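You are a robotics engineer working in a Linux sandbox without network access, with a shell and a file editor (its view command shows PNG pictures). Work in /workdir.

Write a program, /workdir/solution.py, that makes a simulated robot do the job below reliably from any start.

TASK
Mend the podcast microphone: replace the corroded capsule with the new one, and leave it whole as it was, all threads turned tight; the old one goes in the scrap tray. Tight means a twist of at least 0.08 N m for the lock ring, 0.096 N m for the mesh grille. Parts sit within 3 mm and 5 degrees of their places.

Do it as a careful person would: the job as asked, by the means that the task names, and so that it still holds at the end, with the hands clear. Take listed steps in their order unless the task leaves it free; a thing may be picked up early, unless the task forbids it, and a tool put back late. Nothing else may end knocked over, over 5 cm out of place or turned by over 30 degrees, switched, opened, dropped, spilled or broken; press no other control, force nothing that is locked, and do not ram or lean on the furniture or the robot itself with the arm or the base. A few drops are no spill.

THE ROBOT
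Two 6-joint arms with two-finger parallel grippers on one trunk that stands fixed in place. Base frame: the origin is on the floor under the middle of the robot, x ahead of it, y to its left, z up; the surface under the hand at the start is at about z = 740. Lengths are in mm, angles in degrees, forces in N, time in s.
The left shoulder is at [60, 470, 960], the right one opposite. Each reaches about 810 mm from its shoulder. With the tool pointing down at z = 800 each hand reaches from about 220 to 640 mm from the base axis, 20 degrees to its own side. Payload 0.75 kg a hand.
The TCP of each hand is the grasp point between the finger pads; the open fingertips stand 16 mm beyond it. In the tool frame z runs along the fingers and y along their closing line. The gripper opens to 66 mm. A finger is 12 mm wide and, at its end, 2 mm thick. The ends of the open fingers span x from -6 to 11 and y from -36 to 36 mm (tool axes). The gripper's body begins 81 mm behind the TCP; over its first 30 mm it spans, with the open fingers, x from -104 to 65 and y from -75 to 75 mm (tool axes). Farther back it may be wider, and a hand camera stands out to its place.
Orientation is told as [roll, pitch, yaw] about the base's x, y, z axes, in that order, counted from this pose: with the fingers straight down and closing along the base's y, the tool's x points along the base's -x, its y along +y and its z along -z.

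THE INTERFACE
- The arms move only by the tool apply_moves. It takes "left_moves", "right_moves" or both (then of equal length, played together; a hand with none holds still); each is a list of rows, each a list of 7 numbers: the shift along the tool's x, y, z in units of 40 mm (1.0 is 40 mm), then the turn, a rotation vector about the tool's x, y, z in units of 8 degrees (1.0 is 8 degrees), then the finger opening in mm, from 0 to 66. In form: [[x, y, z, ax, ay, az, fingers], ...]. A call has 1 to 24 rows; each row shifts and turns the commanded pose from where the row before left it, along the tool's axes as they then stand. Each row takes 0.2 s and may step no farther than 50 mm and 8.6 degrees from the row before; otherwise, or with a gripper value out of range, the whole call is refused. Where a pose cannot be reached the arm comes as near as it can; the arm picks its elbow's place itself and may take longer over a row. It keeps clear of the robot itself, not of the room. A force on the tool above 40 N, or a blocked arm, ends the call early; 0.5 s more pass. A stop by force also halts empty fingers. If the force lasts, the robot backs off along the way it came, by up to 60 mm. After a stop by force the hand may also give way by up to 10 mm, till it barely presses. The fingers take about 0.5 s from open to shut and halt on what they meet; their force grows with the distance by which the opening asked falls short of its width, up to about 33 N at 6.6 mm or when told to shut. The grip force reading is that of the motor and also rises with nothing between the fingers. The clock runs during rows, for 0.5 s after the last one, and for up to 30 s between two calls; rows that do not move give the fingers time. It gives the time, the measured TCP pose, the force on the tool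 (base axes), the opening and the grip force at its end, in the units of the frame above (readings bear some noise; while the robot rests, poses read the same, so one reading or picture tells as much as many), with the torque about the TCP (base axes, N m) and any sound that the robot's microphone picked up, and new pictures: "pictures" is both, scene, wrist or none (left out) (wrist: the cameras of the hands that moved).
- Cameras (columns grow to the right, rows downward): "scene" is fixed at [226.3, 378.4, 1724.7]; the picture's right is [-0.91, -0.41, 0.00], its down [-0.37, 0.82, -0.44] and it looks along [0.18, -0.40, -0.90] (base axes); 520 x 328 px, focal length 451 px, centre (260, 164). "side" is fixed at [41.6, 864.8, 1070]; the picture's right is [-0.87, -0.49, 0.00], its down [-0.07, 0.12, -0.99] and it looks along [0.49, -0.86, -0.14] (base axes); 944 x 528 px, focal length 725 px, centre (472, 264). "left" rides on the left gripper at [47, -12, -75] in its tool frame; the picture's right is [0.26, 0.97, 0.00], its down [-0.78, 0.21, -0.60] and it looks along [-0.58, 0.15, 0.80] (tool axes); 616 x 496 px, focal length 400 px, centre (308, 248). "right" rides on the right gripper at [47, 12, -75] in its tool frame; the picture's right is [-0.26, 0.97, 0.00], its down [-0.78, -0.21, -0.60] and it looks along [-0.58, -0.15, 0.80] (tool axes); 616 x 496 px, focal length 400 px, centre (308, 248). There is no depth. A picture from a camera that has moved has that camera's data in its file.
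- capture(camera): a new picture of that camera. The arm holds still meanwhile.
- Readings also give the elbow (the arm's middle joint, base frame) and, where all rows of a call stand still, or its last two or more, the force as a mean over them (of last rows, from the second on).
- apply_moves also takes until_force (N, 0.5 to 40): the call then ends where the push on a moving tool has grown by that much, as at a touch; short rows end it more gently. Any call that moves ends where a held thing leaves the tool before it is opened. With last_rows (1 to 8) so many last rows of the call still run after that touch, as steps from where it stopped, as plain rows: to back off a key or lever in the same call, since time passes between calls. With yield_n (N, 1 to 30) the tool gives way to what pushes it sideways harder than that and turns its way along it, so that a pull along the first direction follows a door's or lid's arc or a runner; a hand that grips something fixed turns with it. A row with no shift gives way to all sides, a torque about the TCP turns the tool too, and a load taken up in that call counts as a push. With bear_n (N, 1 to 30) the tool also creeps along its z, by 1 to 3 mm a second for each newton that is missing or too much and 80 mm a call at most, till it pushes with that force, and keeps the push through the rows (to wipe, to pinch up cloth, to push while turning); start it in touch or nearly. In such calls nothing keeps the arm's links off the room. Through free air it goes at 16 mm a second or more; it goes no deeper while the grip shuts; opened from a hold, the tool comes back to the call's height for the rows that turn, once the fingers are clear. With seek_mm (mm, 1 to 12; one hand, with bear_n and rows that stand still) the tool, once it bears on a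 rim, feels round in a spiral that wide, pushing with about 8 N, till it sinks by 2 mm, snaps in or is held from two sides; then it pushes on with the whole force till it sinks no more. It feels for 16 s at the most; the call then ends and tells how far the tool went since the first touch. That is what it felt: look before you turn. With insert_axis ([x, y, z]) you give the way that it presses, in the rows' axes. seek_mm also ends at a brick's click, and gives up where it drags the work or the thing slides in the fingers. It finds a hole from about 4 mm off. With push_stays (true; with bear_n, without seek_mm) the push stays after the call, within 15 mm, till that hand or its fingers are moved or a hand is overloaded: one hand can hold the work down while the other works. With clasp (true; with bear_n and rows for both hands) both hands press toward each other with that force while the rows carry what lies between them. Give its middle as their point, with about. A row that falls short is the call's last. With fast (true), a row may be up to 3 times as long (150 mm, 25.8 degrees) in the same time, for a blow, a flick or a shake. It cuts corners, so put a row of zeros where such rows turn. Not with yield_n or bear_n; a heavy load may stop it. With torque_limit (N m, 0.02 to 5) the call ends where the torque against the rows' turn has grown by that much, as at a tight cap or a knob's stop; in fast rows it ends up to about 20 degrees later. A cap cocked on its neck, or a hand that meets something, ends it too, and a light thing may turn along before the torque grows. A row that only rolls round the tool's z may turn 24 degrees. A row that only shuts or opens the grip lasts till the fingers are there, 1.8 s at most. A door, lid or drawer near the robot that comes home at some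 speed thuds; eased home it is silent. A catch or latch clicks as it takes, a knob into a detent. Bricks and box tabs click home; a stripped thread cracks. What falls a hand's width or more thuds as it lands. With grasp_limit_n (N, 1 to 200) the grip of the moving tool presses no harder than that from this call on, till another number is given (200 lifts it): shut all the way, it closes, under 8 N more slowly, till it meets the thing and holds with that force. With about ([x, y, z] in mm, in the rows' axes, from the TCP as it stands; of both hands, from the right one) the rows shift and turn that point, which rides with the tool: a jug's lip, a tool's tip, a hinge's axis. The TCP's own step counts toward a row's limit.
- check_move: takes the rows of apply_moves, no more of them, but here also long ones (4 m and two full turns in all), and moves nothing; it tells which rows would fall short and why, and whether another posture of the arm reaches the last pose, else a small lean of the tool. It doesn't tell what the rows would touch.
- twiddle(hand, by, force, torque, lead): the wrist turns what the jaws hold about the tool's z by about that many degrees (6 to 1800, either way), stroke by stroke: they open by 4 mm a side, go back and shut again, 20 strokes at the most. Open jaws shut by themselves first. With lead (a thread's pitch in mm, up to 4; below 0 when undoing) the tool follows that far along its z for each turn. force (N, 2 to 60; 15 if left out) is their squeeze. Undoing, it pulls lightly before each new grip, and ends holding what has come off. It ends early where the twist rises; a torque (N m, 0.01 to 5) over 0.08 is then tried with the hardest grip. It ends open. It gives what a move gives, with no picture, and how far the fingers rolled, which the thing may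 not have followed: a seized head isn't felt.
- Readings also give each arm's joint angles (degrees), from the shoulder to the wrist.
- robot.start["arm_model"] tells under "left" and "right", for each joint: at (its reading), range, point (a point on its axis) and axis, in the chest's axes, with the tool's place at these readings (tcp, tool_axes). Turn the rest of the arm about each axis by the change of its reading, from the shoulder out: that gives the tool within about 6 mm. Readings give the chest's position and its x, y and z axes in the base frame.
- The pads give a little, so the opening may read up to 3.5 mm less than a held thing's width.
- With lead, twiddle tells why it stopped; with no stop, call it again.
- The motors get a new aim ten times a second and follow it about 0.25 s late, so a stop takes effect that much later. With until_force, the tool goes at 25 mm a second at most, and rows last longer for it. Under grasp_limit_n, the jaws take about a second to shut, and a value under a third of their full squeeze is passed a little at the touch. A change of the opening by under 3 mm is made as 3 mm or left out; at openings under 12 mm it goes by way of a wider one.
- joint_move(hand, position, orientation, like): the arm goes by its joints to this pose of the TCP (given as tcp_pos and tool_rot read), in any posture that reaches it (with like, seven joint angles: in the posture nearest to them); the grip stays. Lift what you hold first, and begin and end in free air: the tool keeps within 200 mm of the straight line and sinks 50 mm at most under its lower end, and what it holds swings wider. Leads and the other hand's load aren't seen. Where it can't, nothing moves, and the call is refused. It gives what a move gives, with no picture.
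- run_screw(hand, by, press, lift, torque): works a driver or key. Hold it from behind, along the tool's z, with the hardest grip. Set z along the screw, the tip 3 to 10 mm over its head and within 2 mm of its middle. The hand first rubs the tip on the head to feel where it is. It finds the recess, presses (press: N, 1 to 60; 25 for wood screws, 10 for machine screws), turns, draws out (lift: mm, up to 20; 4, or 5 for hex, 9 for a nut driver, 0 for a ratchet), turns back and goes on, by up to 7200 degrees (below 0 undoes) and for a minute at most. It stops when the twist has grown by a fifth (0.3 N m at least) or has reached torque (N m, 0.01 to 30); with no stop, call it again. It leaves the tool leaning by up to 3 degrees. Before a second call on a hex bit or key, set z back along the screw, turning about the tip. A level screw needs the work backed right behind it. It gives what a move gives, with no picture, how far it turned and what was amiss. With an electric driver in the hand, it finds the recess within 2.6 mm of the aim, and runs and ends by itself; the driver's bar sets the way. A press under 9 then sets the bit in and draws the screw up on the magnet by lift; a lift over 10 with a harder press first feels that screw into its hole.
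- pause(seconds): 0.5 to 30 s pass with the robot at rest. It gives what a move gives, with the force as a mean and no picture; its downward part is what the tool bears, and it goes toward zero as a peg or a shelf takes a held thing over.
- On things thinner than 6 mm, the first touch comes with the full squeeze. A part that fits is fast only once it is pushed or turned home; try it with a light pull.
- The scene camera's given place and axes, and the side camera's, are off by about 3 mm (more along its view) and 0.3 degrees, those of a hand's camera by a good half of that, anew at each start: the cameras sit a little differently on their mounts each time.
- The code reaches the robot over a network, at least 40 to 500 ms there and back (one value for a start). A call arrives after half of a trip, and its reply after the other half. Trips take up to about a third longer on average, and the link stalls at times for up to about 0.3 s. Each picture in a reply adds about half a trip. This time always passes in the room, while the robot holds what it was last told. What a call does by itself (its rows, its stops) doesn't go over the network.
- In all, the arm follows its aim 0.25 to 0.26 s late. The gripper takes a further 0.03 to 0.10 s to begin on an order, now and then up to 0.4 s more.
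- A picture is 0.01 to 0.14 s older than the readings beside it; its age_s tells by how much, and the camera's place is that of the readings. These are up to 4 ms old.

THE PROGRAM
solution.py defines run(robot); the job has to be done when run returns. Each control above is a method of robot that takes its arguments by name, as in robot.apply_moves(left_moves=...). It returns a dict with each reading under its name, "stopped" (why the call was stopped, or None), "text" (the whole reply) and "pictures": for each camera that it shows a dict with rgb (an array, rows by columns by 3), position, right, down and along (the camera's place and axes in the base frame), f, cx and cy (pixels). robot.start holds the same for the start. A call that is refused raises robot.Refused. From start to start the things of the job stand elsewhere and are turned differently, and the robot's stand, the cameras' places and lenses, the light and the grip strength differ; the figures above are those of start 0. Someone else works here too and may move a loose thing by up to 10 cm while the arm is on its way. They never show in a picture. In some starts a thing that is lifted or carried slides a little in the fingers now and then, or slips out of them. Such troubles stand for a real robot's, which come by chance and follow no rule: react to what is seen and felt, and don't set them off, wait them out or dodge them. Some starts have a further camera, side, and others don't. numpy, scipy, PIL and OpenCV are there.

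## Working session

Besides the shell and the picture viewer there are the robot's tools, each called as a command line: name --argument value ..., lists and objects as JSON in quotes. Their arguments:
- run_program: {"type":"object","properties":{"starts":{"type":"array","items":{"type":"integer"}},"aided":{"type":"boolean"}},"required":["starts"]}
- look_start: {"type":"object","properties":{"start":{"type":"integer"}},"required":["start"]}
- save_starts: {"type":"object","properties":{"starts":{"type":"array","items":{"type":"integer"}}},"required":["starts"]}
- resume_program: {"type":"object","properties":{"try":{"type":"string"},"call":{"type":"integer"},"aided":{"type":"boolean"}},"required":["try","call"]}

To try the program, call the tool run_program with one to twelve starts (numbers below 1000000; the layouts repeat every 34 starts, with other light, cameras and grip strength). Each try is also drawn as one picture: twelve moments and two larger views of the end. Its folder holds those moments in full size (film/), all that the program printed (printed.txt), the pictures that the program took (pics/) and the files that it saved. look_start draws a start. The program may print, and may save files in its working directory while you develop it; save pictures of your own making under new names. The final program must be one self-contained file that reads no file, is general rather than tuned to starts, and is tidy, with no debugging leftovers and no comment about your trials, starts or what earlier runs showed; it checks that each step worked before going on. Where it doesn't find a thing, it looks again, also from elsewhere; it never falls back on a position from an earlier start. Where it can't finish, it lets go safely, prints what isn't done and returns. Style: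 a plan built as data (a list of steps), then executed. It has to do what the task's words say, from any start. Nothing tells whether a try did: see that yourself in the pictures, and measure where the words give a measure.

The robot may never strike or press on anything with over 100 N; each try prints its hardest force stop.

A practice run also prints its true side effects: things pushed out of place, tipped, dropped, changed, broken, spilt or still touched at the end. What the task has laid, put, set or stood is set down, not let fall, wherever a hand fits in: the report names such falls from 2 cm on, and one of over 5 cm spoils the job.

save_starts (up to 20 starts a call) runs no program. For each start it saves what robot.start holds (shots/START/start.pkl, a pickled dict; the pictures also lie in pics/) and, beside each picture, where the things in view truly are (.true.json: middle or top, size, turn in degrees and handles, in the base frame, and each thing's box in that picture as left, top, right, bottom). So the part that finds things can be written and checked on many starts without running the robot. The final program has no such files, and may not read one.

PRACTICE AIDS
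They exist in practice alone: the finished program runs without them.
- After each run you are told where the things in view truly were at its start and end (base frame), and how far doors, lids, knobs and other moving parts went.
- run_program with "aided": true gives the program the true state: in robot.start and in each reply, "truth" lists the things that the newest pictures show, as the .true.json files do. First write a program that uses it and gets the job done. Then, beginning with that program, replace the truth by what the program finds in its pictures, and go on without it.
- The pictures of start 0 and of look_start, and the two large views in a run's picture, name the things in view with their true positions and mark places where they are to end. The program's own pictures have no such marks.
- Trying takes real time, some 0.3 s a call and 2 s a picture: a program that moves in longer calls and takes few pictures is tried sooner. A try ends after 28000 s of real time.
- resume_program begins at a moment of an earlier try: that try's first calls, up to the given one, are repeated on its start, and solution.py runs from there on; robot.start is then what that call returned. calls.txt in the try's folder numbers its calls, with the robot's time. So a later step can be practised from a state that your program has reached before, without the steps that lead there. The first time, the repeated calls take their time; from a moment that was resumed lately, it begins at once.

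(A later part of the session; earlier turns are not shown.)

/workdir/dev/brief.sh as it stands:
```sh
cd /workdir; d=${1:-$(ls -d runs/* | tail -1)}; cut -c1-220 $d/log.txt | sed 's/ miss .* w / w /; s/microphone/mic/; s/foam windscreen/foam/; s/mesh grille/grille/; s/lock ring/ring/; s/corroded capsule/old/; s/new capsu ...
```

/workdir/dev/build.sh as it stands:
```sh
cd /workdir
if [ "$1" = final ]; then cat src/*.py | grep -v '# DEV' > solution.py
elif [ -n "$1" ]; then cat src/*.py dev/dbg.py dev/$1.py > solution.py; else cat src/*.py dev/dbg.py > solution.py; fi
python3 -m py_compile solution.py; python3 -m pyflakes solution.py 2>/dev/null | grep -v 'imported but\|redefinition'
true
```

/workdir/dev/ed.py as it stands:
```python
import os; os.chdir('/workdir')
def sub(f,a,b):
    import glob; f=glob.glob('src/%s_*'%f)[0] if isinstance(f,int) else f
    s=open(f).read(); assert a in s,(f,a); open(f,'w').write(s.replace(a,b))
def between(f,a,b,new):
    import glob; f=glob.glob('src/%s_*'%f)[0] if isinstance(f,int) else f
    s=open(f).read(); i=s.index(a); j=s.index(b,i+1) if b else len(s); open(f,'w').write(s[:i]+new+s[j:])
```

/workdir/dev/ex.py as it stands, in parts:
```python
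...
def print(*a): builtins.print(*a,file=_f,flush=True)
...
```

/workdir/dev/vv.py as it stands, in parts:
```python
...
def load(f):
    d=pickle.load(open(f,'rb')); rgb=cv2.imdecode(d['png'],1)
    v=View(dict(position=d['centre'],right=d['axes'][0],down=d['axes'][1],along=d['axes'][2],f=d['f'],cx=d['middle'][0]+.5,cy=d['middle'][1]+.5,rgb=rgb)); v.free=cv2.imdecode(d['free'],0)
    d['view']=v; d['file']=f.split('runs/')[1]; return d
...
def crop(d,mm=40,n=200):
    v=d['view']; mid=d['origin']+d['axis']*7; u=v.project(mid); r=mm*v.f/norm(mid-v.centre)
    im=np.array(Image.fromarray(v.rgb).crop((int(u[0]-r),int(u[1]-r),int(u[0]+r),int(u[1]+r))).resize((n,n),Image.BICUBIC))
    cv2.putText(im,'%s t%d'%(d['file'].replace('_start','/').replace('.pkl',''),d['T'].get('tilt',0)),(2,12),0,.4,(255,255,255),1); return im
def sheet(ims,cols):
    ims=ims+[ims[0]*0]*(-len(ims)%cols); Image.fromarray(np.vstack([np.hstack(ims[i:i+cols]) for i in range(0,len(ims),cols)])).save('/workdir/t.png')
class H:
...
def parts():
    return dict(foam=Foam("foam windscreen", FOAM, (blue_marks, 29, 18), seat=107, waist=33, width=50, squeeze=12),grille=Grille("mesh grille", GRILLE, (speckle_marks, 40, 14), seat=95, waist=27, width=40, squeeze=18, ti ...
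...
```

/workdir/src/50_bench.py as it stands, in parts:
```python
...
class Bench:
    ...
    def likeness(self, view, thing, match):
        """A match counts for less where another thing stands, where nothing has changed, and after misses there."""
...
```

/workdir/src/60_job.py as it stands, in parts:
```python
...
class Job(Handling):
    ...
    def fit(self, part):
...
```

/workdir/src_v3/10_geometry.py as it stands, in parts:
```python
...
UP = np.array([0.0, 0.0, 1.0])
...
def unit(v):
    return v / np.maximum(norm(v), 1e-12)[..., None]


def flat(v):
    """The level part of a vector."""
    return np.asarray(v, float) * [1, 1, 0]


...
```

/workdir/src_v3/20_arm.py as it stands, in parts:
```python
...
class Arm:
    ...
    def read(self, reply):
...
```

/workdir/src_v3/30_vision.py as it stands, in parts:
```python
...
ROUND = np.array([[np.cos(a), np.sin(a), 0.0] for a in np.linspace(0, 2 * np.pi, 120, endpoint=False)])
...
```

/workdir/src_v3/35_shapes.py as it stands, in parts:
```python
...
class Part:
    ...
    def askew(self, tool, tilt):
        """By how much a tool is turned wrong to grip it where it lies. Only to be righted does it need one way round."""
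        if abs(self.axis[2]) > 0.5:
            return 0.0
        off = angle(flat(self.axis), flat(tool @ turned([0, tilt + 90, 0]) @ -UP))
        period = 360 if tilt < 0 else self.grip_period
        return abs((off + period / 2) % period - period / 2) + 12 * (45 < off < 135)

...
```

```bash
cd /workdir && head -c 28000 src/60_job.py
```

```text
# ---------------------------------------------------------------- handling

THREAD_LENGTH = 3.0
PITCH = 1.0
STROKE = 160.0
HARDEST = 200


class Handling(Bench):
    """Picking up, setting down, and taking parts off the microphone and putting them on."""

    def target(self, part):
        return self.mic.place + UP * (part.seat + part.rise) if part in self.mic.parts else part.target()

    def approach(self, hand, part, tilt, inset=PAD[0]):
        """Brings the open fingers just over a part. Tells whether it is still as it was."""
        thing = self.mic if part in self.mic.parts else part
        before, target = copy.copy(thing), self.target(part)
        spin = self.stance(hand, part, target, tilt)[1]
        part.misses.append(thing.place)
        self.travel(hand, target + UP * part.headroom, spin, part.tip(tilt, inset))
        if not hand.sight(thing, 6):
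            if thing.dropped:
                self.find_fallen(thing, thing.place)
            else:
                self.search(hand, thing)
            return False
        part.misses.pop()
        if norm(flat(thing.place - before.place)) > (20 if thing.dropped else 8) or angle(thing.axis, before.axis) > 12:
            return False
        thing.fallen = False
        return True

    def grasp(self, hand, part, squeeze):
        """Centres the fingers round a part that is under or between them and shuts them."""
        thing = self.mic if part in self.mic.parts else part
        hand.opening, target = part.opening(hand.tool[:, 1]), self.target(part)
        if norm(target - hand.at) > 8:
            hand.move(np.r_[target[:2], hand.at[2]], target + UP * 2, pace=8)
        if not hand.sight(thing, 3) or norm(self.target(part) - hand.at) > 12:
            part.misses.append(thing.place)
            return False
        hand.settle(self.target(part), 0.9, 1.3)
        return hand.close_on(part, self.target(part), squeeze)

    def pick(self, hand, part, tilt):
        """Picks a part up. A righting grip goes on to give it a quarter turn toward upright."""
        if hand.lean_doubt > 1:
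            self.align(hand)
        if self.approach(hand, part, tilt) and self.grasp(hand, part, part.squeeze):
            part.place, part.dropped, part.misses = None, False, []
            part.axis = UP if part.upright else part.axis
            hand.move(hand.at + UP * 25, pace=8)
            if tilt == RIGHTING_TILT:
                self.rise(hand)
                turn, part.axis = (90, ROUND[0]) if part.axis[2] < -0.5 else (angle(part.axis, UP), UP)
                hand.tip = part.tip(tilt + turn)
            hand.check_hold(hand.picture())

    def lower(self, hand, base, height, lowest, lag=2.5):
        """Sinks the held part over a base point in short steps till it is held up. Gives the height reached."""
        shift = flat(hand.tip_pose(hand.goal)[0] - base) + 0.6 * flat(base - hand.at)
        while height > lowest:
            height, before = height - 4, hand.at[2]
            hand.move(base + shift.clip(-3, 3) + UP * height, pace=2, ease=False)
            shift = shift.clip(-3, 3) + 0.5 * flat(base - hand.at)
            log("  down %d" % height, hand.at - base, shift[:2], hand.reply[hand.name + "_contact_force"], np.degrees(hand.tip_pose(hand.q)[1][:2]), hand.width)  # DEV
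            if hand.at[2] > max(base[2] + height + lag, before - 3):
                break
        return hand.at[2] - base[2]

    def hover(self, hand, place, height):
        """Brings the held part upright over a place, and gives the picture from there."""
        for _ in range(3):
            tip = hand.tip
            self.travel(hand, place + UP * height, self.stance(hand, hand.held, place)[1])
            view = hand.picture()
            hand.check_hold(view)
            if angle(tip[1], hand.tip[1]) < 4:
                break
        return hand.mask(view)

    def set_down(self, hand, place):
        """Puts the held part down at a place.

        If it is held up early, something is in the way and the hand keeps hold of it. If that happens
        at three places, it is the part itself that hangs lower than it seems.
        """
        part = hand.held
        self.hover(hand, place, 36)
        if self.lower(hand, place, 36, 12, 8) > 19 or self.lower(hand, place, 12, -4 if part.soft else -12) > 11:
            show(hand, "ODD in the way", part.name)  # DEV
            self.bare &= norm(GRID - place) > 30
            part.balks += 1
            if part.balks % 3:
                return
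        part.axis, part.place = UP if part.upright else part.resting(hand.tool @ hand.grain), hand.at
        part.place += hand.at - part.target()
        hand.let_go()
        part.fallen = not hand.sight(part, 3)
        show(hand, "set down", part.name, "micro")  # DEV

    def take_off(self, part, tilt):
        """Lifts the top part off the microphone, unless the microphone comes along."""
        hand, mic = self.left, self.mic
        if not (self.approach(hand, part, tilt) and self.grasp(hand, part, part.squeeze)):
            return
        start = hand.at
        mic.remove(part)
        hand.move(start + UP * 12, pace=2)
        view = hand.mask(hand.picture())
        stays, comes = (Match(view, BODY, place, UP, hand.p, (2, 2, 0.5, 0.3, 0.3)).score
                        for place in (mic.place, mic.place + hand.at - start))
        show(hand, "lift stays %.2f comes %.2f" % (stays, comes), "micro", part.name)  # DEV
        if comes > stays:
            log("ODD comes along")  # DEV
            mic.add(part, part.rise)
            hand.move(start - UP, pace=2)
            hand.let_go()
            part.rise = max(0.0, part.rise - PITCH)
            return
        hand.move(np.r_[start[:2], mic.place[2] + mic.height + 8], pace=3)

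    def put_on(self, part):
        """Lowers the held part onto the microphone.

        Each time that it catches, it is aimed a little differently. Every third time it is put down,
        and the empty hand has a clear look at the microphone.
        """
        hand, mic, catches = self.left, self.mic, part.catches
        rise = THREAD_LENGTH if part.tight else 0.0
        rest, height, before = part.seat + rise, mic.height + 10, mic.place
        view = self.hover(hand, mic.place + UP * rest, height + 2 - rest)
        if not hand.sight(mic, 0.6 if part.soft else 3, view):
            self.search(hand, mic)
            return
        log("  mic shift", mic.place - before)  # DEV
        if norm(flat(mic.place - before)) > 8:
            return
        base = mic.place + (0.6 if part.soft else 0.25) * (catches % 6) * ROUND[catches * 46 % len(ROUND)]
        hand.settle(base + UP * height, 1.0, 1.5)
        if self.lower(hand, base, height, rest - 8, 7 if part.soft else 2.5) < rest + (6 if part.soft else 2):
            mic.add(part, rise)
            hand.let_go()
            show(hand, "put on", part.name, "micro")  # DEV
            return
        show(hand, "CAUGHT", part.name, "micro")  # DEV
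        hand.move(base + UP * (mic.height + 10), pace=3)
        part.catches += 1
        if part.catches % 3 == 0:
            self.set_down(hand, self.free_spot(hand, hand))
            if not hand.held:
                self.approach(hand, mic, 10)

    def gauge(self, part, enough):
        """How far the microphone's top part stands above its seat, or None if it does not show there.

        Unless that is little enough, it is measured again from two other sides.
        """
        hand, mic, rises = self.left, self.mic, []
        for spin in (0, 30, -30):
            if spin or norm(hand.at - self.target(part)) > 20:
                self.travel(hand, self.target(part) + UP * part.headroom, spin, part.tip(10))
            view = hand.mask(hand.picture())
            if hand.sight(mic, 3, view):
                match = hand.fit(view, part, self.target(part), 1.0)
                seen(hand, view, part, match)  # DEV
                log("rise", float(match.origin[2] - mic.place[2] - part.seat))  # DEV
                rises += [match.origin[2] - mic.place[2] - part.seat] if match.score > 0.4 else []
            if min(rises, default=enough) < enough:
                break
        return min(rises, default=None)

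    def find_fallen(self, part, near):
        """Finds a part that has come down: on the microphone, seated or perched, or else anywhere and any way up."""
        hand, mic = self.left, self.mic
        part.fallen, part.dropped = False, True
        if part.upright:
            part.axis = UP
            view = self.overlook(hand, mic.place + UP * 100, least_tilt=15, distance=260)
            hand.sight(mic, 6, view)
            match = max((self.match(hand, view, part, mic.place + UP * height, 4)
                         for height in np.arange(part.seat + 2, mic.height + 4, 8)), key=lambda match: match.score)
            seen(hand, view, part, match, rate=part.likeness(view, match) if match.score > .3 else -1.0)  # DEV
            if match.score > 0.3 and part.likeness(view, match) > 0.1:
                part.seen_as(match)
                if angle(part.axis, UP) < 1 and (norm(part.place - mic.place - UP * (part.seat + 1)) < 6 or part.soft):
                    mic.add(part, part.place[2] - mic.place[2] - part.seat if part.soft else THREAD_LENGTH * bool(part.tight))
                return
        part.place, part.fallen = self.ground(near), True
        self.search(hand, part)

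    def pass_on(self, part, place, hands):
        """One move toward having a part in one of the hands, gripped so that it can be put at a place.

        Gives that hand once it is so.
        """
        holder = next((hand for hand in self.hands if hand.held is part), None)
        if holder in hands and not part.capsized and -7 < holder.tilt < 45 and self.stance(holder, part, place)[0] <= 1:
            return holder
        if holder:
            taker = min(hands, key=lambda hand: norm(place - hand.chain.shoulder))
            self.set_down(holder, self.free_spot(holder, taker))
            return None
        able, start = [self.left] if part in self.mic.parts else self.hands, self.target(part)
        if part.capsized:
            cramp, hand, tilt = self.best_grip(able, part, [start], [RIGHTING_TILT])
        else:
            cramp, hand, tilt = self.best_grip([hand for hand in able if hand in hands], part, [start, place])
        if cramp > 0.75:
            cramp, hand, tilt = self.best_grip(able, part, [start])
        if cramp > 1.5:
            raise Failure("no hand gets at the %s" % part.name)
        log("way", part.name, hand.name, tilt, "cramp %.2f" % cramp)  # DEV
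        if part in self.mic.parts:
            self.take_off(part, tilt)
        else:
            self.pick(hand, part, tilt)
        return None

    def shift(self, mic, place):
        """Carries the microphone a short way, just over the table."""
        hand = self.left
        cramp, _, tilt = self.best_grip([hand], mic, [mic.place, place])
        if cramp < 1.5 and self.approach(hand, mic, tilt) and self.grasp(hand, mic, mic.squeeze):
            self.bare |= mic.distance(GRID) < 12
            hand.move(hand.at + UP * 14, place + UP * 14, pace=5)
            show(hand, "carried", "micro")  # DEV
            self.lower(hand, place, 14, -8)
            mic.place = hand.at
            hand.let_go()
            hand.sight(mic, 5)
            show(hand, "moved", "micro")  # DEV

    def draw_near(self, mic):
        """Brings the microphone where the hand can turn its threads."""
        for _ in tries(5, "the microphone cannot be brought within reach"):
            berth = self.berth()
            if norm(berth - mic.place) < 6:
                return
            self.shift(mic, berth)

    def bite(self, part, spin):
        """Grips a threaded part for a stroke, and presses so that the microphone does not turn along."""
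        hand = self.left
        self.draw_near(self.mic)
        hand.tip = part.tip(0, 1.2)
        place, lean, _ = hand.tip_pose(hand.q)
        if (norm(place - self.target(part)) > 8 or angle(lean, UP) > 4) and not self.approach(hand, part, 0, 1.2):
            return False
        hand.roll(spin)
        self.idle_twists.append(abs(hand.twist))
        if not self.grasp(hand, part, HARDEST):
            self.rise(hand)
            return False
        hand.move(hand.at - UP * 5, ease=False)
        return True

    def turn_home(self, part):
        """One tightening stroke, in ever shorter steps till the thread is at its end. Gives the twist reached."""
        hand, idle, twists = self.left, np.median(self.idle_twists), [0.0] * 3
        yaws = []  # DEV
        while hand.goal[5] > -STROKE and np.mean(twists[-2:]) < 0.26 and twists[-1] < 0.3 and np.sum(twists[-16:]) < 2.7:
            step = 2.0 if max(twists[-2:]) > 0.06 else max(8.0, 360 * (part.rise / PITCH - 0.4))
            before = hand.goal[5]
            ran = hand.roll(max(before - step, -STROKE), 7, **({"torque_limit": 0.02} if step > 8 else {}))
            part.rise = max(0.0, part.rise - (before - hand.goal[5]) / 360 * PITCH)
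            twists.append(hand.twist - idle if ran else 0.07)
            yaws.append(yaw(hand, part) if np.mean(twists[-3:]) > 0.09 else "")  # DEV
            if not ran:
                hand.move(hand.at - UP * 5, ease=False)
        log("  idle %.3f twists" % idle, " ".join("%d%s" % (100 * t, y) for t, y in zip(twists[3:], yaws)))  # DEV
        return np.mean(twists[-3:]) if hand.goal[5] > -STROKE else 0.0


# ---------------------------------------------------------------- the steps

class Job(Handling):
    """The steps of the repair. Each goes on from the state that it finds and checks its outcome."""

    def survey(self, mic):
        for hand in self.hands:
            self.park(hand)
            hand.jump(hand.goal)
            hand.picture()
        view, hand = self.scene(), self.left
        mic.place = next((place for place, _ in spots(view, mic.marks)), None)
        for _ in tries(4, "the microphone does not show clearly"):
            if mic.place is not None:
                self.align(hand)
                self.travel(hand, mic.place + UP * (mic.height + 25) + 30 * unit(flat(hand.p - mic.place)), tip=self.foam.tip(5))
                if hand.sight(mic, 10):
                    break
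            self.search(hand, mic)
        mic.home = mic.place
        self.align(hand)
        self.tray.spot(view)
        self.note_bare(view)
        for side in (-50, 20):
            toward = turned(UP * side) @ unit(flat(hand.chain.shoulder - mic.place))
            self.note_bare(self.overlook(hand, mic.place + 130 * toward))
        if self.tray.place is None:
            self.find_tray(hand)
        self.search(hand, self.new)
        self.first_scene = view

    def unscrew(self, part):
        hand = self.left
        for _ in tries(12, "the %s does not come loose" % part.name):
            if part.rise >= THREAD_LENGTH:
                return
            if self.bite(part, -STROKE):
                hand.roll(STROKE, 12)
                self.idle_twists.append(abs(hand.twist))
                self.mic.add(part, min(THREAD_LENGTH, part.rise + (hand.q[5] + STROKE) / 360 * PITCH))
                hand.let_go()
                show(hand, "undone", "micro", part.name)  # DEV

    def set_aside(self, part):
        hand = self.left
        for _ in tries(20, "the %s cannot be set aside" % part.name):
            if part in self.mic.parts and part.tight:
                self.unscrew(part)
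            if part.place is not None and part.upright and norm(flat(part.place - self.mic.place)) > 80 + 40 * part.dropped:
                return
            if self.pass_on(part, self.mic.place + UP * part.seat, [hand]):
                self.set_down(hand, self.free_spot(hand, hand))

    def scrap(self, part):
        tray = self.tray
        self.find_tray(self.left)
        for _ in tries(20, "the %s cannot be brought to the tray" % part.name):
            if part.place is not None and tray.outside(part.place) < 0:
                if not part.dropped or part.misses or self.best_grip(self.hands, part, [part.target()])[0] > 0.7:
                    return
            hand = self.pass_on(part, tray.place + UP * tray.floor, self.hands)
            if hand:
                self.set_down(hand, tray.place + UP * tray.floor)
                self.find_tray(hand)

    def fit(self, part):
        mic, slack = self.mic, 4.0 if part.tight else 2.0
        for _ in tries(30, "the %s does not go on" % part.name):
            if part in mic.parts:
                limit = slack + THREAD_LENGTH * bool(part.tight)
                rise = self.gauge(part, limit)
                if rise is None:
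                    log("ODD absent")  # DEV
                    mic.remove(part)
                    self.find_fallen(part, mic.place)
                    rise = part.rise
                if part in mic.parts and rise < limit:
                    return
                log("ODD too high")  # DEV
            if self.pass_on(part, mic.place + UP * part.seat, [self.left]):
                self.put_on(part)

    def tighten(self, part):
        for _ in tries(16, "the %s does not get tight" % part.name):
            if self.bite(part, STROKE):
                twist = self.turn_home(part)
                self.mic.rebuild()
                self.left.let_go()
                self.left.sight(self.mic, 3)
                show(self.left, "stroke %.2f left %.2f" % (twist, part.rise), "micro", part.name)  # DEV
                if twist > 1.5 * part.tight:
                    if part.rise < 1.2 or (self.gauge(part, 1.5) or 0.0) < 1.5:
                        return
                    log("ODD binds")  # DEV
                    self.set_aside(part)
                    self.fit(part)

    def put_back(self, mic):
        for _ in range(4):
            away = flat(mic.place - mic.home)
            place = mic.place - away + 12 * unit(away)
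            if norm(away) < 30 or cell(self.room(mic), place) < 50:
                return
            self.shift(mic, place)

    def withdraw(self, _):
        for hand in self.hands:
            for _ in range(3):
                if hand.held:
                    self.set_down(hand, self.free_spot(hand, hand))
            self.park(hand)

    def release_microphone(self):
        for hand in self.hands:
            if {hand.held, hand.lost} & {self.mic, *self.mic.parts}:
                hand.lost = None
                hand.let_go()
                self.rise(hand)

    def recover(self):
        """Finds what has slipped from the fingers."""
        self.release_microphone()
        for hand in self.hands:
            if hand.lost:
                show(hand, "SLIPPED", "micro", hand.lost.name)  # DEV
                hand.let_go()
                self.find_fallen(hand.lost, hand.at)
                log("FELL", hand.lost.place, hand.lost.axis, tr(self.robot.capture(camera="left"), hand.lost.name))  # DEV
                hand.lost = None

    def carry_out(self, step, thing):
        """Runs a step, and takes it up again after a mishap."""
        for _ in tries(10, "the work on the %s keeps going wrong" % thing.name):
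            try:
                self.recover()
                return step(self, thing)
            except Trouble as trouble:
                log("RETRY", trouble)  # DEV
                print("Trying again, because %s." % trouble)

    def give_up(self):
        try:
            self.release_microphone()
            self.withdraw(self.mic)
        except (Trouble, Failure, self.robot.Refused) as trouble:
            print("The hands are not clear, because %s." % trouble)


PLAN = [
    ("look over the bench", Job.survey, "mic"),
    ("pull off the foam windscreen", Job.set_aside, "foam"),
    ("bring the microphone within reach", Job.draw_near, "mic"),
    ("unscrew the mesh grille", Job.unscrew, "grille"),
    ("set the mesh grille aside", Job.set_aside, "grille"),
    ("unscrew the lock ring", Job.unscrew, "ring"),
    ("set the lock ring aside", Job.set_aside, "ring"),
    ("put the corroded capsule in the scrap tray", Job.scrap, "old"),
    ("put the new capsule in", Job.fit, "new"),
    ("put the lock ring on", Job.fit, "ring"),
    ("tighten the lock ring", Job.tighten, "ring"),
    ("put the mesh grille on", Job.fit, "grille"),
    ("tighten the mesh grille", Job.tighten, "grille"),
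    ("put the microphone back in its place", Job.put_back, "mic"),
    ("push the foam windscreen on", Job.fit, "foam"),
    ("take the hands away", Job.withdraw, "mic"),
]


def run(robot):
    job = Job(robot)
    for number, (words, step, name) in enumerate(PLAN):
        log("==", words, "t%d" % job.left.reply["time"])  # DEV
        try:
            job.carry_out(step, getattr(job, name))
        except (Failure, robot.Refused) as failure:
            log("TROUBLE", failure)  # DEV
            job.give_up()
            print("Stopped, because %s. Not done: %s." % (failure, "; ".join(words for words, _, _ in PLAN[number:])))
            return
    print("The microphone is mended.")
```

```bash
cd /workdir && cat dev/lg.sh dev/sum.sh && sh dev/lg.sh 053_start88 'SLIPPED' 60 | cut -c1-220
```

```text
# lg.sh run_start 'from-regex' n
cd /workdir; sh dev/brief.sh runs/$1 | grep -v '  down\|  settle' | sed -n "/$2/,\$p" | sed 's/ d \[[^]]*\]//; s/ dbt [0-9.]*//; s/\([0-9][0-9]\)\.[0-9]\([] ]\)/\1\2/g; s/; the commanded.*one//' | cut -c1-150 | head -${3:-40}
cd /workdir; n=$(ls -d runs/* | tail -1 | cut -d/ -f2 | cut -d_ -f1); for d in $(ls -d runs/${1:-$n}_* | sort -V); do echo "## $d $(tail -1 $d/calls.txt)"; sh dev/brief.sh $d | grep -E 'STOPPED|SLIPPED|FELL|CAUGHT|TROUBLE|RETRY|stroke 0\.[0-9]*[1-9]|^rise|ODD|^way.*(right|cramp 0.[1-9]|cramp 1)' | sed 's/; the commanded pose is now the measured one//; s/^\(stroke [0-9.]* left [0-9.]*\) .*/\1/; s/^CAUGHT.* T \([a-z]*\) .*/CAUGHT \1/; s/^STOPPED.*torque.*/tq/; /^STOPPED.* w [45][0-9].*left the tool *$/d' | cut -c1-200 | awk '/^rise|^stroke|^CAUGHT|^way|^tq/{printf "%s; ",$0; next}{print}'; echo; done
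SLIPPED t201 at [417 113 889] w 0.0  T micro 353 62 796 y-104 t0 | grille 363 70 877 y99 t26
  #24 see mic [353 58 738] score 0.82
  #25 see grille [356 59 835] score 0.32 like 0.02
  changes [386. 206.] [428.  66.] 2
  #26 see grille [397 29 701] score 0.47 ax [-0.8 0.6 -0.0] like 0.02
  #27 see grille [679 59 701] score 0.28 ax [-1.0 -0.0 0.0] like -1.00
  #28 see grille [525 -173 701] score 0.24 ax [-1.0 -0.0 0.0] like -1.00
  #29 see grille [543 66 703] score 0.31 ax [-0.8 0.5 -0.0] like -0.18
  #30 see grille [400 35 704] score 0.42 ax [-0.7 0.7 -0.0] like -0.03
  #31 see grille [437 32 700] score 0.54 ax [1.0 0.0 0.0] like -1.00
  #32 see grille [443 31 702] score 0.53 ax [1.0 0.0 0.0] like 0.08
FELL [414 31 739] [1.0 0.0 0.0] T grille 363 70 877 y99 t26
way grille left 10 cramp 0.83
  #33 see grille [410 51 703] score 0.14 ax [1.0 -0.1 -0.0]
  changes [386. 206.] [424.  58.] 2
  #34 see grille [415 30 737] score 0.49 like 0.11
  #35 see grille [389 -35 701] score 0.39 ax [-0.5 0.9 0.0] like -0.18
  #36 see grille [572 -172 701] score 0.25 ax [-1.0 -0.0 0.0] like -1.00
  #37 see grille [714 -165 700] score 0.29 ax [-1.0 -0.0 -0.0] like -1.00
  #38 see grille [412 33 740] score 0.48 like 0.10
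  #39 see grille [413 28 740] score 0.45 like -0.08
  #40 see grille [407 57 702] score 0.41 ax [-0.4 0.9 -0.0] like 0.03
  #41 see grille [427 -34 700] score 0.45 ax [-0.8 0.6 0.0] like 0.00
  #42 see grille [626 192 702] score 0.26 ax [-1.0 -0.0 0.0] like -1.00
  #43 see grille [413 396 745] score 0.20 like -1.00
  #44 see grille [704 -153 700] score 0.28 ax [-1.0 0.0 0.0] like -1.00
  #45 see grille [366 216 703] score 0.31 ax [-0.9 0.5 -0.0] like -0.29
  #46 see grille [425 -33 702] score 0.10 ax [-0.5 0.8 -0.0] like -1.00
  #47 see grille [432 20 702] score 0.46 ax [0.1 1.0 0.0] like 0.01
  #48 see grille [704 90 702] score 0.34 ax [-0.3 0.9 0.0] like -0.11
  #49 see grille [543 66 704] score 0.26 ax [-0.9 0.5 -0.0] like -1.00
  #50 see grille [498 -171 701] score 0.28 ax [-1.0 -0.0 -0.0] like -1.00
  #51 see grille [410 12 737] score 0.13 like -1.00
  #52 see grille [413 81 738] score 0.46 like 0.16
  #53 see grille [398 -70 738] score 0.51 like 0.03
  #54 see grille [524 -183 701] score 0.28 ax [-1.0 -0.0 0.0] like -1.00
  #55 see grille [585 -182 701] score 0.27 ax [-1.0 -0.0 0.0] like -1.00
  #56 see grille [371 93 701] score 0.22 ax [-0.6 0.8 -0.0] like -1.00
  #57 see grille [394 -73 737] score 0.54 like -0.04
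  #58 see grille [692 -164 700] score 0.18 ax [-1.0 -0.0 0.0] like -1.00
  #59 see grille [544 63 704] score 0.33 ax [-0.9 0.5 0.0] like -0.32
  #60 see grille [736 -5.8 704] score 0.27 ax [-0.1 1.0 -0.0] like -1.00
  #61 see grille [520 81 745] score 0.25 like -1.00
  #62 see grille [729 -178 701] score 0.26 ax [-1.0 0.0 0.0] like -1.00
  #63 see grille [553 -181 701] score 0.27 ax [-1.0 -0.0 -0.0] like -1.00
  #64 see grille [410 -65 737] score 0.52 like -0.16
  #65 see grille [539 64 703] score 0.38 ax [-0.9 0.5 0.0] like -0.25
  #66 see grille [478 -33 701] score 0.52 ax [-0.9 0.4 0.0] like 0.07
  #67 see grille [377 -31 701] score 0.35 ax [-0.5 0.8 0.0] like -0.10
  #68 see grille [539 -160 700] score 0.24 ax [-1.0 -0.0 0.0] like -1.00
  #69 see grille [279 -23 701] score 0.20 ax [-0.9 0.5 0.0] like -1.00
  #70 see grille [493 5.1 702] score 0.17 ax [-0.9 0.5 -0.0] like -1.00
  #71 see grille [369 -45 701] score 0.44 ax [-0.7 0.7 0.0] like -0.09
  #72 see grille [296 -13 701] score 0.16 ax [-0.6 0.8 -0.0] like -1.00
  #73 see grille [417 -181 701] score 0.26 ax [-1.0 -0.0 0.0] like -1.00
  #74 see grille [318 -150 700] score 0.15 ax [0.0 1.0 -0.0] like -1.00
  #75 see grille [626 194 701] score 0.26 ax [-1.0 0.0 0.0] like -1.00
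  #76 see grille [547 67 706] score 0.31 ax [-0.8 0.5 0.0] like -0.16
  #77 see grille [416 397 744] score 0.19 like -1.00
  #78 see grille [620 240 741] score 0.15 like -1.00
```

```bash
cd /workdir && ls runs/053_start88 | head -30; ls runs/053_start88 | wc -l; cat dev/dbg.py; cat dev/vv.py; sh dev/lg.sh 053_start88 'SLIPPED' 400 | grep -v 'see grille .* like -' | sed -n 18,60p
```

```text
calls.txt
film
film.png
log.txt
m001.jpg
m002.jpg
m003.jpg
m004.jpg
m005.jpg
m006.jpg
m008.jpg
m012.jpg
m013.jpg
m014.jpg
m015.jpg
m016.jpg
m017.jpg
m018.jpg
m019.jpg
m020.jpg
m021.jpg
m022.jpg
m023.jpg
m024.jpg
m025.jpg
m026.jpg
m029.jpg
m030.jpg
m031.jpg
m032.jpg
130


# ---- development only
import builtins, pickle
from PIL import Image
np.set_printoptions(precision=1, suppress=True, linewidth=220)
_f = open('log.txt', 'w')
def log(*a): builtins.print(*[('%.2f' % x if isinstance(x, float) else '[' + ' '.join('%.1f' % y for y in x) + ']' if isinstance(x, (np.ndarray, list)) and np.ndim(x) == 1 else x) for x in a], file=_f, flush=True)
def truth(d, name):
    for x in d.get('truth', []):
        if name in x['name'] and 'centre' in x and 'holder' not in x['name']: return x
def tr(d, *names):
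    X = [(n, truth(d, n)) for n in names or ('micro', 'new', 'corr', 'ring', 'grille', 'foam')]
    return 'T ' + ' | '.join('%s %g %g %g y%d t%d' % (n, *x['centre'], x.get('yaw', 0), x.get('tilt', 0)) for n, x in X if x)
def show(h, tag, *names):
    p, lean, _ = h.tip_pose(h.goal); d = h.reply
    log(tag, 't%d' % d['time'], 'at', h.at, 'miss', h.at - p, 'spin %d' % h.q[5], 'F', d[h.name + '_contact_force'], 'tw', h.twist, 'w %.1f' % h.width, d['stopped'] or '', *[l for l in d['text'].split('\n') if 'sound' in l.lower() or 'hear' in l or 'out of reach' in l],
        tr(h.robot.capture(camera=h.name), *names) if names and 'truth' in h.robot.start else '')
SIDE = False
def draw(v, ms, k=2):
    im = cv2.resize(v.rgb, None, fx=k, fy=k, interpolation=cv2.INTER_CUBIC)
    for m in ms:
        if m.dev:
            for u, g in zip(m.dev['U'], m.dev['good']): cv2.circle(im, tuple(((u + .5) * k - .5).round().astype(int).tolist()), 1, (0, 255, 0) if g > .4 else (255, 0, 255), -1)
    return im
def cut(v,m):
    d=m.dev; lo,hi=d['U'].min(0),d['U'].max(0); c=lo+hi; h=(hi-lo).max()+30
    return np.array(Image.fromarray(draw(v,[m])).crop((int(c[0]-h),int(c[1]-h),int(c[0]+h),int(c[1]+h))))
_n = [0]
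def seen(h, v, thing, m, held=False, rate=False):
    _n[0] += 1
    if held: log('  #%d hold' % _n[0], thing.name, (m.origin - h.p) @ h.tool, np.degrees(m.axis @ h.tool)[:2], 'd', m.change, 'score', float(m.score))
    else: log('  #%d see' % _n[0], thing.name, m.origin + (m.axis - UP) * thing.height, 'd', m.change, 'score', float(m.score), 'dbt', float(m.doubt[3:].max()), *(['ax', m.axis] if m.axis[2] < .9 else []), *(['like', float(rate)] if rate else []))
    T = [x for x in _T[0] if thing.name in x['name'] and 'centre' in x]
    if not held and T and (thing.dropped or not thing.upright) and norm(m.origin + m.axis * thing.height / 2 - T[0]['centre']) < 40 and not hasattr(v, 'kept'):
        v.kept = 1
        pickle.dump(dict(name=thing.name, T=T[0], p=h.p, png=cv2.imencode('.png', v.rgb)[1], free=cv2.imencode('.png', v.free)[1], centre=v.centre, axes=v.axes, f=v.f, middle=v.middle, origin=m.origin, axis=m.axis, score=m.score), open('v%03d.pkl' % _n[0], 'wb'))
    if 0 and isinstance(thing, Capsule) and not held and m.score > .4:
        mid = m.origin + m.axis * 15; T = sorted((float(norm(mid - x['centre'])), x['name']) for x in _T[0] if 'centre' in x)[:1]
        u = v.project(mid).astype(int); r = int(45 * v.f / norm(mid - v.centre)); box = np.s_[max(u[1] - r, 0):u[1] + r, max(u[0] - r, 0):u[0] + r]
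        pickle.dump(dict(want=thing.name, T=T, score=m.score, axis=m.axis, far=norm(mid - v.centre), facing=unit(v.centre - m.origin) @ m.axis, rgb=v.rgb[box], free=v.free[box] > 0, body=v.inside(HEAD, m)[box], all=v.inside(thing.profile, m)[box], top=v.inside([(6.5, 30.6)], m)[box], ref=np.percentile(hues(v)[0][v.free > 0], 70)), open('c%03d.pkl' % _n[0], 'wb'))
    if m.dev and m.score > .3: Image.fromarray(cut(v, m)).resize((360, 360)).save('m%03d.jpg' % _n[0], quality=90)
def yaw(h, part):
    if 'truth' not in h.robot.start: return ''
    d = h.robot.capture(camera='left'); a, b = truth(d, part.name), truth(d, 'micro')
    return '(%d,%d)' % ((a['yaw'] - b['yaw']) % 360, b['yaw']) if a and b else ''

_T = [[]]
class Spy:
    def __init__(s, robot): s.r = robot
    def __getattr__(s, n): return getattr(s.r, n)
    def capture(s, **k):
        d = s.r.capture(**k); _T[0] = d.get('truth', [])
        if d.get('time', 0) > LIMIT[0]: LIMIT[0] = 1e9; raise Failure('DEV time limit')
        return d
LIMIT = [2200]
_plain = run
def run(robot): _plain(Spy(robot))
import pickle,glob,sys,os
os.chdir('/tmp'); 
src=''.join(open(f).read() for f in sorted(glob.glob('/workdir/src/*.py')))
exec(src); log=lambda *a:None; seen=lambda *a,**k:None; show=seen
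np.set_printoptions(precision=1,suppress=True,linewidth=200)
from PIL import Image
def load(f):
    d=pickle.load(open(f,'rb')); rgb=cv2.imdecode(d['png'],1)
    v=View(dict(position=d['centre'],right=d['axes'][0],down=d['axes'][1],along=d['axes'][2],f=d['f'],cx=d['middle'][0]+.5,cy=d['middle'][1]+.5,rgb=rgb)); v.free=cv2.imdecode(d['free'],0)
    d['view']=v; d['file']=f.split('runs/')[1]; return d
def files(name,pat='0[45]*'):
    return [f for f in sorted(glob.glob('/workdir/runs/%s/v*.pkl'%pat)) if name in pickle.load(open(f,'rb'))['name']]
def crop(d,mm=40,n=200):
    v=d['view']; mid=d['origin']+d['axis']*7; u=v.project(mid); r=mm*v.f/norm(mid-v.centre)
    im=np.array(Image.fromarray(v.rgb).crop((int(u[0]-r),int(u[1]-r),int(u[0]+r),int(u[1]+r))).resize((n,n),Image.BICUBIC))
    cv2.putText(im,'%s t%d'%(d['file'].replace('_start','/').replace('.pkl',''),d['T'].get('tilt',0)),(2,12),0,.4,(255,255,255),1); return im
def sheet(ims,cols):
    ims=ims+[ims[0]*0]*(-len(ims)%cols); Image.fromarray(np.vstack([np.hstack(ims[i:i+cols]) for i in range(0,len(ims),cols)])).save('/workdir/t.png')
class H:
    lean_doubt=.7
    fit=Hand.fit
def parts():
    return dict(foam=Foam("foam windscreen", FOAM, (blue_marks, 29, 18), seat=107, waist=33, width=50, squeeze=12),grille=Grille("mesh grille", GRILLE, (speckle_marks, 40, 14), seat=95, waist=27, width=40, squeeze=18, tight=0.096),ring=Ring("lock ring", RING, (red_marks, 8, 12), seat=105, waist=10, width=32, squeeze=15, tight=0.08))
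def both(name,f):
    d=load(f); v=d['view']; p=parts()[name]; p.dropped=True; h=H(); h.p=d['p']; out=[]
    place=flat(d['origin']+d['axis']*p.height/2)+UP*740
    for s in (1,-1):
        a=p.resting(d['axis'])*s*(np.sign(d['axis'][2]) if abs(d['axis'][2])>.7 else 1); p.attitudes=lambda:[a]; m=h.fit(v,p,place,6); out.append('%s %.2f%+.2f'%(m.axis,m.score,p.end_credit(v,m)))
    print(d['file'],'t%d'%d['T'].get('tilt',0),*out)
  #66 see grille [478 -33 701] score 0.52 ax [-0.9 0.4 0.0] like 0.07
  changes [386. 206.] [426.  58.] 2
  #116 see grille [411 94 739] score 0.48 like 0.03
way grille left 20 cramp 0.00
  #117 see grille [381 93 741] score 0.26
  #118 see mic [354 58 738] score 0.73
  #119 see grille [354 58 835] score 0.74 like 0.44
way grille left 0 cramp 0.00
  #120 see mic [353 59 737] score 0.64
  #121 see mic [353 60 737] score 0.69
grip grille t650 at [353 59 836] w 39  
lift stays 0.95 comes 0.51 t653 at [353 59 846] w 39  T micro 353 63 796 y-104 t0 | grille 353 62 878 y95 t0
spot [464 154 740] [0.0 0.0 1.0] cramp 0.00 1
  #122 hold grille [2.5 -0.2 36] [0.2 0.4] score 0.71
  #123 see grille [466 152 738] score 0.55
set down t680 at [466 152 738] w 55  T grille 466 154 769 y112 t0 | micro 353 63 796 y-104 t0
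== unscrew the ring t680
  #124 see mic [352 60 737] score 0.87
  #125 see mic [352 61 737] score 0.88
grip ring t700 at [351 61 842] w 31  
undone t710 at [352 59 842] w 48  T micro 353 63 796 y-104 t0 | ring 353 63 853 y-149 t0
  #126 see mic [352 60 737] score 0.88
grip ring t718 at [352 61 844] w 32  
undone t728 at [353 59 843] w 48  T micro 353 63 796 y-104 t0 | ring 353 63 854 y171 t0
  #127 see mic [352 60 738] score 0.91
grip ring t739 at [352 60 845] w 32  
undone t749 at [352 60 844] w 47  T micro 353 63 796 y-104 t0 | ring 353 63 855 y128 t0
  #128 see mic [352 60 738] score 0.91
grip ring t759 at [353 59 845] w 31  
undone t769 at [353 58 845] w 48  T micro 353 63 796 y-104 t0 | ring 353 63 855 y89 t0
== set the ring aside t769
way ring left 0 cramp 0.00
  #129 see mic [352 60 737] score 0.91
  #130 see mic [352 60 737] score 0.88
grip ring t785 at [352 61 845] w 32  
lift stays 1.00 comes 0.39 t788 at [354 61 857] w 32  T micro 353 63 796 y-104 t0 | ring 354 64 867 y89 t0
spot [472 236 740] [0.0 0.0 1.0] cramp 0.00 1
  #131 hold ring [1.7 0.1 17] [1.2 0.0] score 0.88
  #132 see ring [473 238 739] score 0.89
set down t813 at [473 237 740] w 48  T ring 473 239 747 y112 t0 | micro 353 63 796 y-104 t0
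== put the old in the scrap tray t813
  tray [546 40 740] [0.0 0.0 150] 0.92
way old left 25 cramp 0.00
```

```bash
cd /workdir && ls runs/053_start88/v*.pkl; cat > dev/t88.py <<'E'
exec(open('/workdir/dev/vv.py').read())
import time
fs=[f for f in sorted(glob.glob('/workdir/runs/0[45]*/v*.pkl'))]
sel=[]
for f in fs:
    d=pickle.load(open(f,'rb'))
    if d['T']['centre'][2]>820: sel.append(f); print(f.split('runs/')[1], d['name'], d['T']['centre'], d['T'].get('tilt'), round(d['score'],2), d['origin'], d['axis'])
sheet([crop(load(f),70,250) for f in sel],6)
E
python3 dev/t88.py
```

```text
runs/053_start88/v025.pkl
runs/053_start88/v119.pkl
051_start72/v028.pkl foam windscreen [436.0, 90.0, 902.0] 14 0.98 [435.5  84.6 873.9] [0.  0.2 1. ]
053_start48/v025.pkl mesh grille [453.0, 207.0, 867.0] 0 0.66 [453.4 203.9 838. ] [ 0. -0.  1.]
053_start88/v025.pkl mesh grille [363.0, 70.0, 877.0] 26 0.32 [356.2  59.7 835.1] [-0. -0.  1.]
053_start88/v119.pkl mesh grille [353.0, 62.0, 867.0] 0 0.74 [354.3  58.2 835.4] [ 0. -0.  1.]
```

View /workdir/t.png

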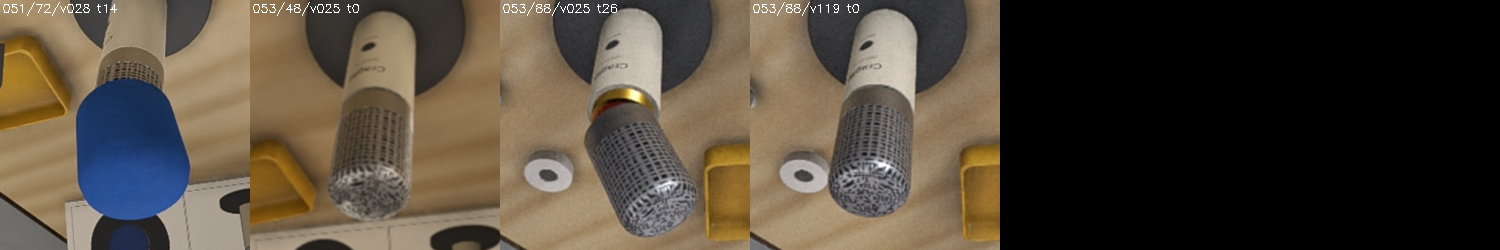

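```bash
cd /workdir && cat > dev/t88.py <<'E'
exec(open('/workdir/dev/vv.py').read())
import time
for f,name,mic in (('051_start72/v028','foam',(436,84,738)),('053_start48/v025','grille',(453,204,739)),('053_start88/v025','grille',(353,58,738)),('053_start88/v119','grille',(354,58,738))):
    d=load('/workdir/runs/%s.pkl'%f); v=d['view']; p=parts()[name]; p.dropped=True; h=H(); h.p=d['p']; mic=np.array(mic,float)
    print(f,d['T']['centre'],d['T'].get('tilt'))
    t=time.time()
    for way in [0*UP,*ROUND[::20]]:
        p.axis=unit(UP+0.36*way); p.attitudes=lambda:[p.axis]
        out=[]
        for hh in (2,10,18):
            m=h.fit(v,p,mic+UP*(p.seat+hh)+flat(p.axis)*p.height/2,4,may_lean=True)
            out.append('%s %s %.2f %.2f'%(m.origin+m.axis*p.height/2,m.axis,m.score,p.likeness(v,m) if m.score>.3 else -1))
        print('  ',*out,sep=' | ')
    print(time.time()-t)
E
python3 dev/t88.py
```

```text
051_start72/v028 [436.0, 90.0, 902.0] 14
   | [440.6  82.5 877.6] [0.  0.1 1. ] 0.34 -0.06 | [436.8  86.3 884.5] [0.  0.2 1. ] 0.37 -0.03 | [437.1  89.8 900.9] [0.1 0.2 1. ] 0.93 0.53
   | [448.5  83.6 884.2] [0.4 0.1 0.9] 0.40 -0.00 | [445.2  85.  895.8] [0.4 0.  0.9] 0.52 0.07 | [440.8  87.7 898.9] [0.3 0.1 1. ] 0.68 0.28
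   | [446.   84.5 887.3] [0.1 0.3 1. ] 0.42 0.02 | [437.9  89.5 900.4] [0.1 0.2 1. ] 0.90 0.50 | [436.2  90.5 901.6] [0.  0.2 1. ] 0.97 0.57
   | [439.3  86.6 887.5] [-0.3  0.3  0.9] 0.42 0.02 | [435.7  90.8 901.7] [-0.   0.2  1. ] 0.96 0.56 | [435.3  91.  902.1] [-0.   0.2  1. ] 0.97 0.57
   | [434.7  81.2 887.3] [-0.5  0.   0.9] 0.32 -0.08 | [435.6  90.8 901.7] [-0.   0.2  1. ] 0.96 0.56 | [435.   91.1 902.2] [-0.   0.2  1. ] 0.96 0.56
   | [437.7  75.8 884.9] [-0.3 -0.3  0.9] 0.29 -1.00 | [434.8  77.9 892. ] [-0.3 -0.3  0.9] 0.27 -1.00 | [433.   82.6 899.5] [-0.2 -0.3  0.9] 0.29 -1.00
   | [449.2  77.6 884.3] [ 0.3 -0.1  1. ] 0.35 -0.10 | [445.4  81.8 893.6] [ 0.4 -0.1  0.9] 0.51 0.06 | [442.4  85.1 898.5] [ 0.3 -0.1  0.9] 0.63 0.18
1.8454296588897705
053_start48/v025 [453.0, 207.0, 867.0] 0
   | [455.4 203.2 865. ] [ 0. -0.  1.] 0.68 0.38 | [451.8 204.5 870.4] [ 0. -0.  1.] 0.70 0.40 | [447.8 205.8 875.5] [ 0. -0.  1.] 0.59 0.29
   | [457.  202.7 864.7] [ 0.2 -0.1  1. ] 0.67 0.37 | [452.7 204.1 870. ] [ 0.1 -0.1  1. ] 0.60 0.30 | [449.3 205.2 876.1] [ 0.2 -0.1  1. ] 0.51 0.21
   | [452.5 204.2 869.3] [ 0. -0.  1.] 0.70 0.40 | [449.4 206.1 873.6] [0. 0. 1.] 0.59 0.29 | [445.3 210.4 880.6] [0.1 0.2 1. ] 0.41 0.11
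   | [449.9 205.6 872.5] [-0.  0.  1.] 0.54 0.24 | [444.6 209.1 878.6] [-0.1  0.1  1. ] 0.41 0.11 | [441.6 212.4 883.9] [-0.1  0.2  1. ] 0.36 0.06
   | [440.1 208.4 867.5] [-0.5  0.2  0.9] 0.44 0.14 | [444.  207.2 879.1] [-0.1  0.   1. ] 0.43 0.13 | [439.2 208.1 885.2] [-0.1 -0.1  1. ] 0.35 0.05
   | [452.4 204.2 869.4] [ 0. -0.  1.] 0.69 0.39 | [448.2 205.7 874.9] [-0. -0.  1.] 0.59 0.29 | [442.  204.5 881.3] [-0.1 -0.2  1. ] 0.32 0.02
   | [456.4 202.9 865.3] [ 0.2 -0.1  1. ] 0.68 0.38 | [452.1 204.5 870.5] [ 0.1 -0.1  1. ] 0.63 0.33 | [453.9 199.6 884.6] [ 0.2 -0.3  0.9] 0.32 0.02
2.4856696128845215
053_start88/v025 [363.0, 70.0, 877.0] 26
   | [352.7  60.5 862.1] [-0.2  0.1  1. ] 0.36 0.06 | [351.2  62.6 868.5] [-0.1  0.   1. ] 0.33 0.03 | [346.5  66.5 873.3] [-0.2  0.1  1. ] 0.34 0.04
   | [365.7  63.3 870.9] [0.4 0.2 0.9] 0.67 0.37 | [364.2  65.2 873.6] [0.4 0.2 0.9] 0.66 0.36 | [363.1  66.6 875.9] [0.4 0.2 0.9] 0.70 0.40
   | [363.5  65.4 873.5] [0.3 0.3 0.9] 0.68 0.38 | [361.9  67.5 876.5] [0.3 0.3 0.9] 0.67 0.37 | [359.4  69.7 879.2] [0.2 0.3 0.9] 0.57 0.27
   | [346.5  71.5 865.7] [-0.3  0.4  0.9] 0.40 0.10 | [344.3  74.9 871.6] [-0.3  0.4  0.9] 0.33 0.03 | [346.2  72.5 881.6] [-0.2  0.4  0.9] 0.36 0.06
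   | [348.1  64.2 868.7] [-0.2  0.1  1. ] 0.35 0.05 | [344.7  67.  874.7] [-0.3  0.1  1. ] 0.34 0.04 | [341.3  69.8 881.3] [-0.3  0.   1. ] 0.29 -1.00
   | [350.8  60.9 865.3] [-0.1 -0.1  1. ] 0.29 -1.00 | [351.2  56.5 876.4] [-0.1 -0.3  0.9] 0.23 -1.00 | [348.2  57.4 882.7] [-0.2 -0.3  0.9] 0.20 -1.00
   | [358.6  52.3 867. ] [ 0.1 -0.3  0.9] 0.33 0.03 | [353.6  59.7 872.2] [ 0.1 -0.3  0.9] 0.29 -1.00 | [352.9  59.9 880.2] [ 0.1 -0.3  0.9] 0.25 -1.00
2.326545238494873
053_start88/v119 [353.0, 62.0, 867.0] 0
   | [354.3  58.3 864.1] [ 0. -0.  1.] 0.79 0.49 | [353.2  59.6 865.9] [ 0. -0.  1.] 0.77 0.47 | [349.1  65.3 872.4] [-0.   0.1  1. ] 0.63 0.33
   | [354.8  57.8 864. ] [ 0.1 -0.1  1. ] 0.77 0.47 | [353.3  59.5 866. ] [ 0.1 -0.1  1. ] 0.75 0.45 | [356.5  56.4 882.8] [ 0.1 -0.1  1. ] 0.35 0.05
   | [353.   60.  866.5] [-0.  0.  1.] 0.71 0.41 | [348.7  65.9 873.1] [-0.1  0.1  1. ] 0.56 0.26 | [346.4  69.5 879.4] [-0.   0.1  1. ] 0.39 0.09
   | [350.1  63.2 871.2] [-0.1  0.2  1. ] 0.58 0.28 | [348.3  64.4 877. ] [-0.3  0.3  0.9] 0.46 0.16 | [342.1  71.8 880.7] [-0.2  0.2  1. ] 0.42 0.12
   | [351.5  61.2 868.5] [-0.1  0.1  1. ] 0.63 0.33 | [346.4  66.9 874.6] [-0.1  0.1  1. ] 0.45 0.15 | [345.9  66.8 880.3] [-0.3  0.3  0.9] 0.43 0.13
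   | [353.9  58.7 864.8] [ 0. -0.  1.] 0.80 0.50 | [352.5  60.2 866.9] [ 0. -0.  1.] 0.73 0.43 | [356.7  51.  888. ] [ 0.  -0.3  1. ] 0.25 -1.00
   | [354.8  57.7 863.9] [ 0.1 -0.1  1. ] 0.75 0.45 | [358.2  53.2 876. ] [ 0.2 -0.3  0.9] 0.38 0.01 | [360.2  50.6 885.8] [ 0.2 -0.3  0.9] 0.30 -0.10
2.3368074893951416
```

```bash
cd /workdir && cp -r src src_v4 && cat > /tmp/e.py <<'E'
exec(open('/workdir/dev/ed.py').read())
sub(60,'''            match = max((self.match(hand, view, part, mic.place + UP * height, 4)
                         for height in np.arange(part.seat + 2, mic.height + 4, 8)), key=lambda match: match.score)
''','''            match = self.match_on_microphone(view, part)
''')
sub(60,'''    def find_fallen(self, part, near):''','''    def match_on_microphone(self, view, part):
        """The best match of a part that stands on the microphone at any height, or hangs on it askew."""
        hand, mic, cocked = self.left, self.mic, copy.copy(part)
        best = max((self.match(hand, view, part, mic.place + UP * height, 4)
                    for height in np.arange(part.seat + 2, mic.height + 4, 8)), key=lambda match: match.score)
        least = max(best.score, part.least_score) + 0.12
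        for way in ROUND[::20]:
            cocked.axis = unit(UP + 0.36 * way)
            guess = mic.place + UP * (part.seat + 14) + flat(cocked.axis) * part.height / 2
            match = hand.fit(view, cocked, guess, 4, may_lean=True)
            if match.score > least:
                best, least = match, match.score
        return best

    def find_fallen(self, part, near):''')
E
python3 /tmp/e.py && sh dev/build.sh && grep -n 'capture' runs/053_start88/calls.txt | head -3; awk '$0 ~ /20[0-9]\./' runs/053_start88/calls.txt | head -20
```

```text
1:1 0.1 s capture
2:2 0.5 s capture
5:5 6.7 s capture
116 200.4 s apply_moves
117 201.3 s joint_move
118 201.5 s capture
119 202.5 s apply_moves
120 204.2 s apply_moves
121 207.1 s apply_moves
122 207.3 s capture
537 1200.3 s apply_moves
538 1201.8 s apply_moves
539 1202.0 s capture
540 1202.7 s capture
541 1206.6 s apply_moves
542 1206.8 s capture
543 1208.7 s apply_moves
544 1209.6 s apply_moves
```

run_program --starts '[88]' --aided true

```text
start 88: the program ran to its end; ended at 922 s after 578 calls; force stops 0; side effects: none; picture: runs/054_start88/film.png
truly, at the start (base frame, mm): podcast microphone middle [353.0, 63.0, 796.0], turned -104.0 degrees; new capsule middle [321.0, -61.0, 755.0], turned -46.0 degrees; foam windscreen middle [353.0, 63.0, 876.0], turned -104.0 degrees; mesh grille middle [353.0, 63.0, 864.0], turned -104.0 degrees; scrap tray top [542.0, 43.0, 744.0], turned -32.0 degrees; capsule holder middle [412.0, -90.0, 746.0], turned 90.0 degrees; scrap tray middle [542.0, 43.0, 753.0], turned -32.0 degrees; black keycap middle [412.0, 406.0, 745.0], turned -84.0 degrees; orange keycap middle [472.0, 406.0, 745.0], turned -99.0 degrees; purple keycap middle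 [412.0, 458.0, 745.0], turned -92.0 degrees; blue keycap middle [472.0, 458.0, 745.0], turned -84.0 degrees
truly, at the end (base frame, mm): podcast microphone middle [351.0, 63.0, 796.0], turned -107.0 degrees; new capsule middle [351.0, 63.0, 859.0], turned -82.0 degrees; foam windscreen middle [351.0, 63.0, 876.0], turned -104.0 degrees; mesh grille middle [351.0, 63.0, 864.0], turned 77.0 degrees; corroded capsule middle [549.0, 43.0, 759.0], turned -92.0 degrees; scrap tray top [542.0, 43.0, 744.0], turned -32.0 degrees; red keycap middle [412.0, 510.0, 745.0], turned -94.0 degrees; purple keycap middle [412.0, 458.0, 745.0], turned -92.0 degrees; red plug middle [458.0, -515.0, 745.0], turned 90.0 degrees; white keycap middle [472.0, 510.0, 745.0], turned -99.0 degrees; red plug middle [458.0, -475.0, 745.0], turned 90.0 degrees; black keycap middle [412.0, 406.0, 745.0], turned -84.0 degrees; blue keycap middle [472.0, 458.0, 745.0], turned -84.0 degrees; keypad case middle [512.0, 660.0, 757.0], turned -90.0 degrees; yellow keycap middle [532.0, 510.0, 745.0], turned -92.0 degrees; orange keycap middle [472.0, 406.0, 745.0], turned -99.0 degrees
The microphone is mended.
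```

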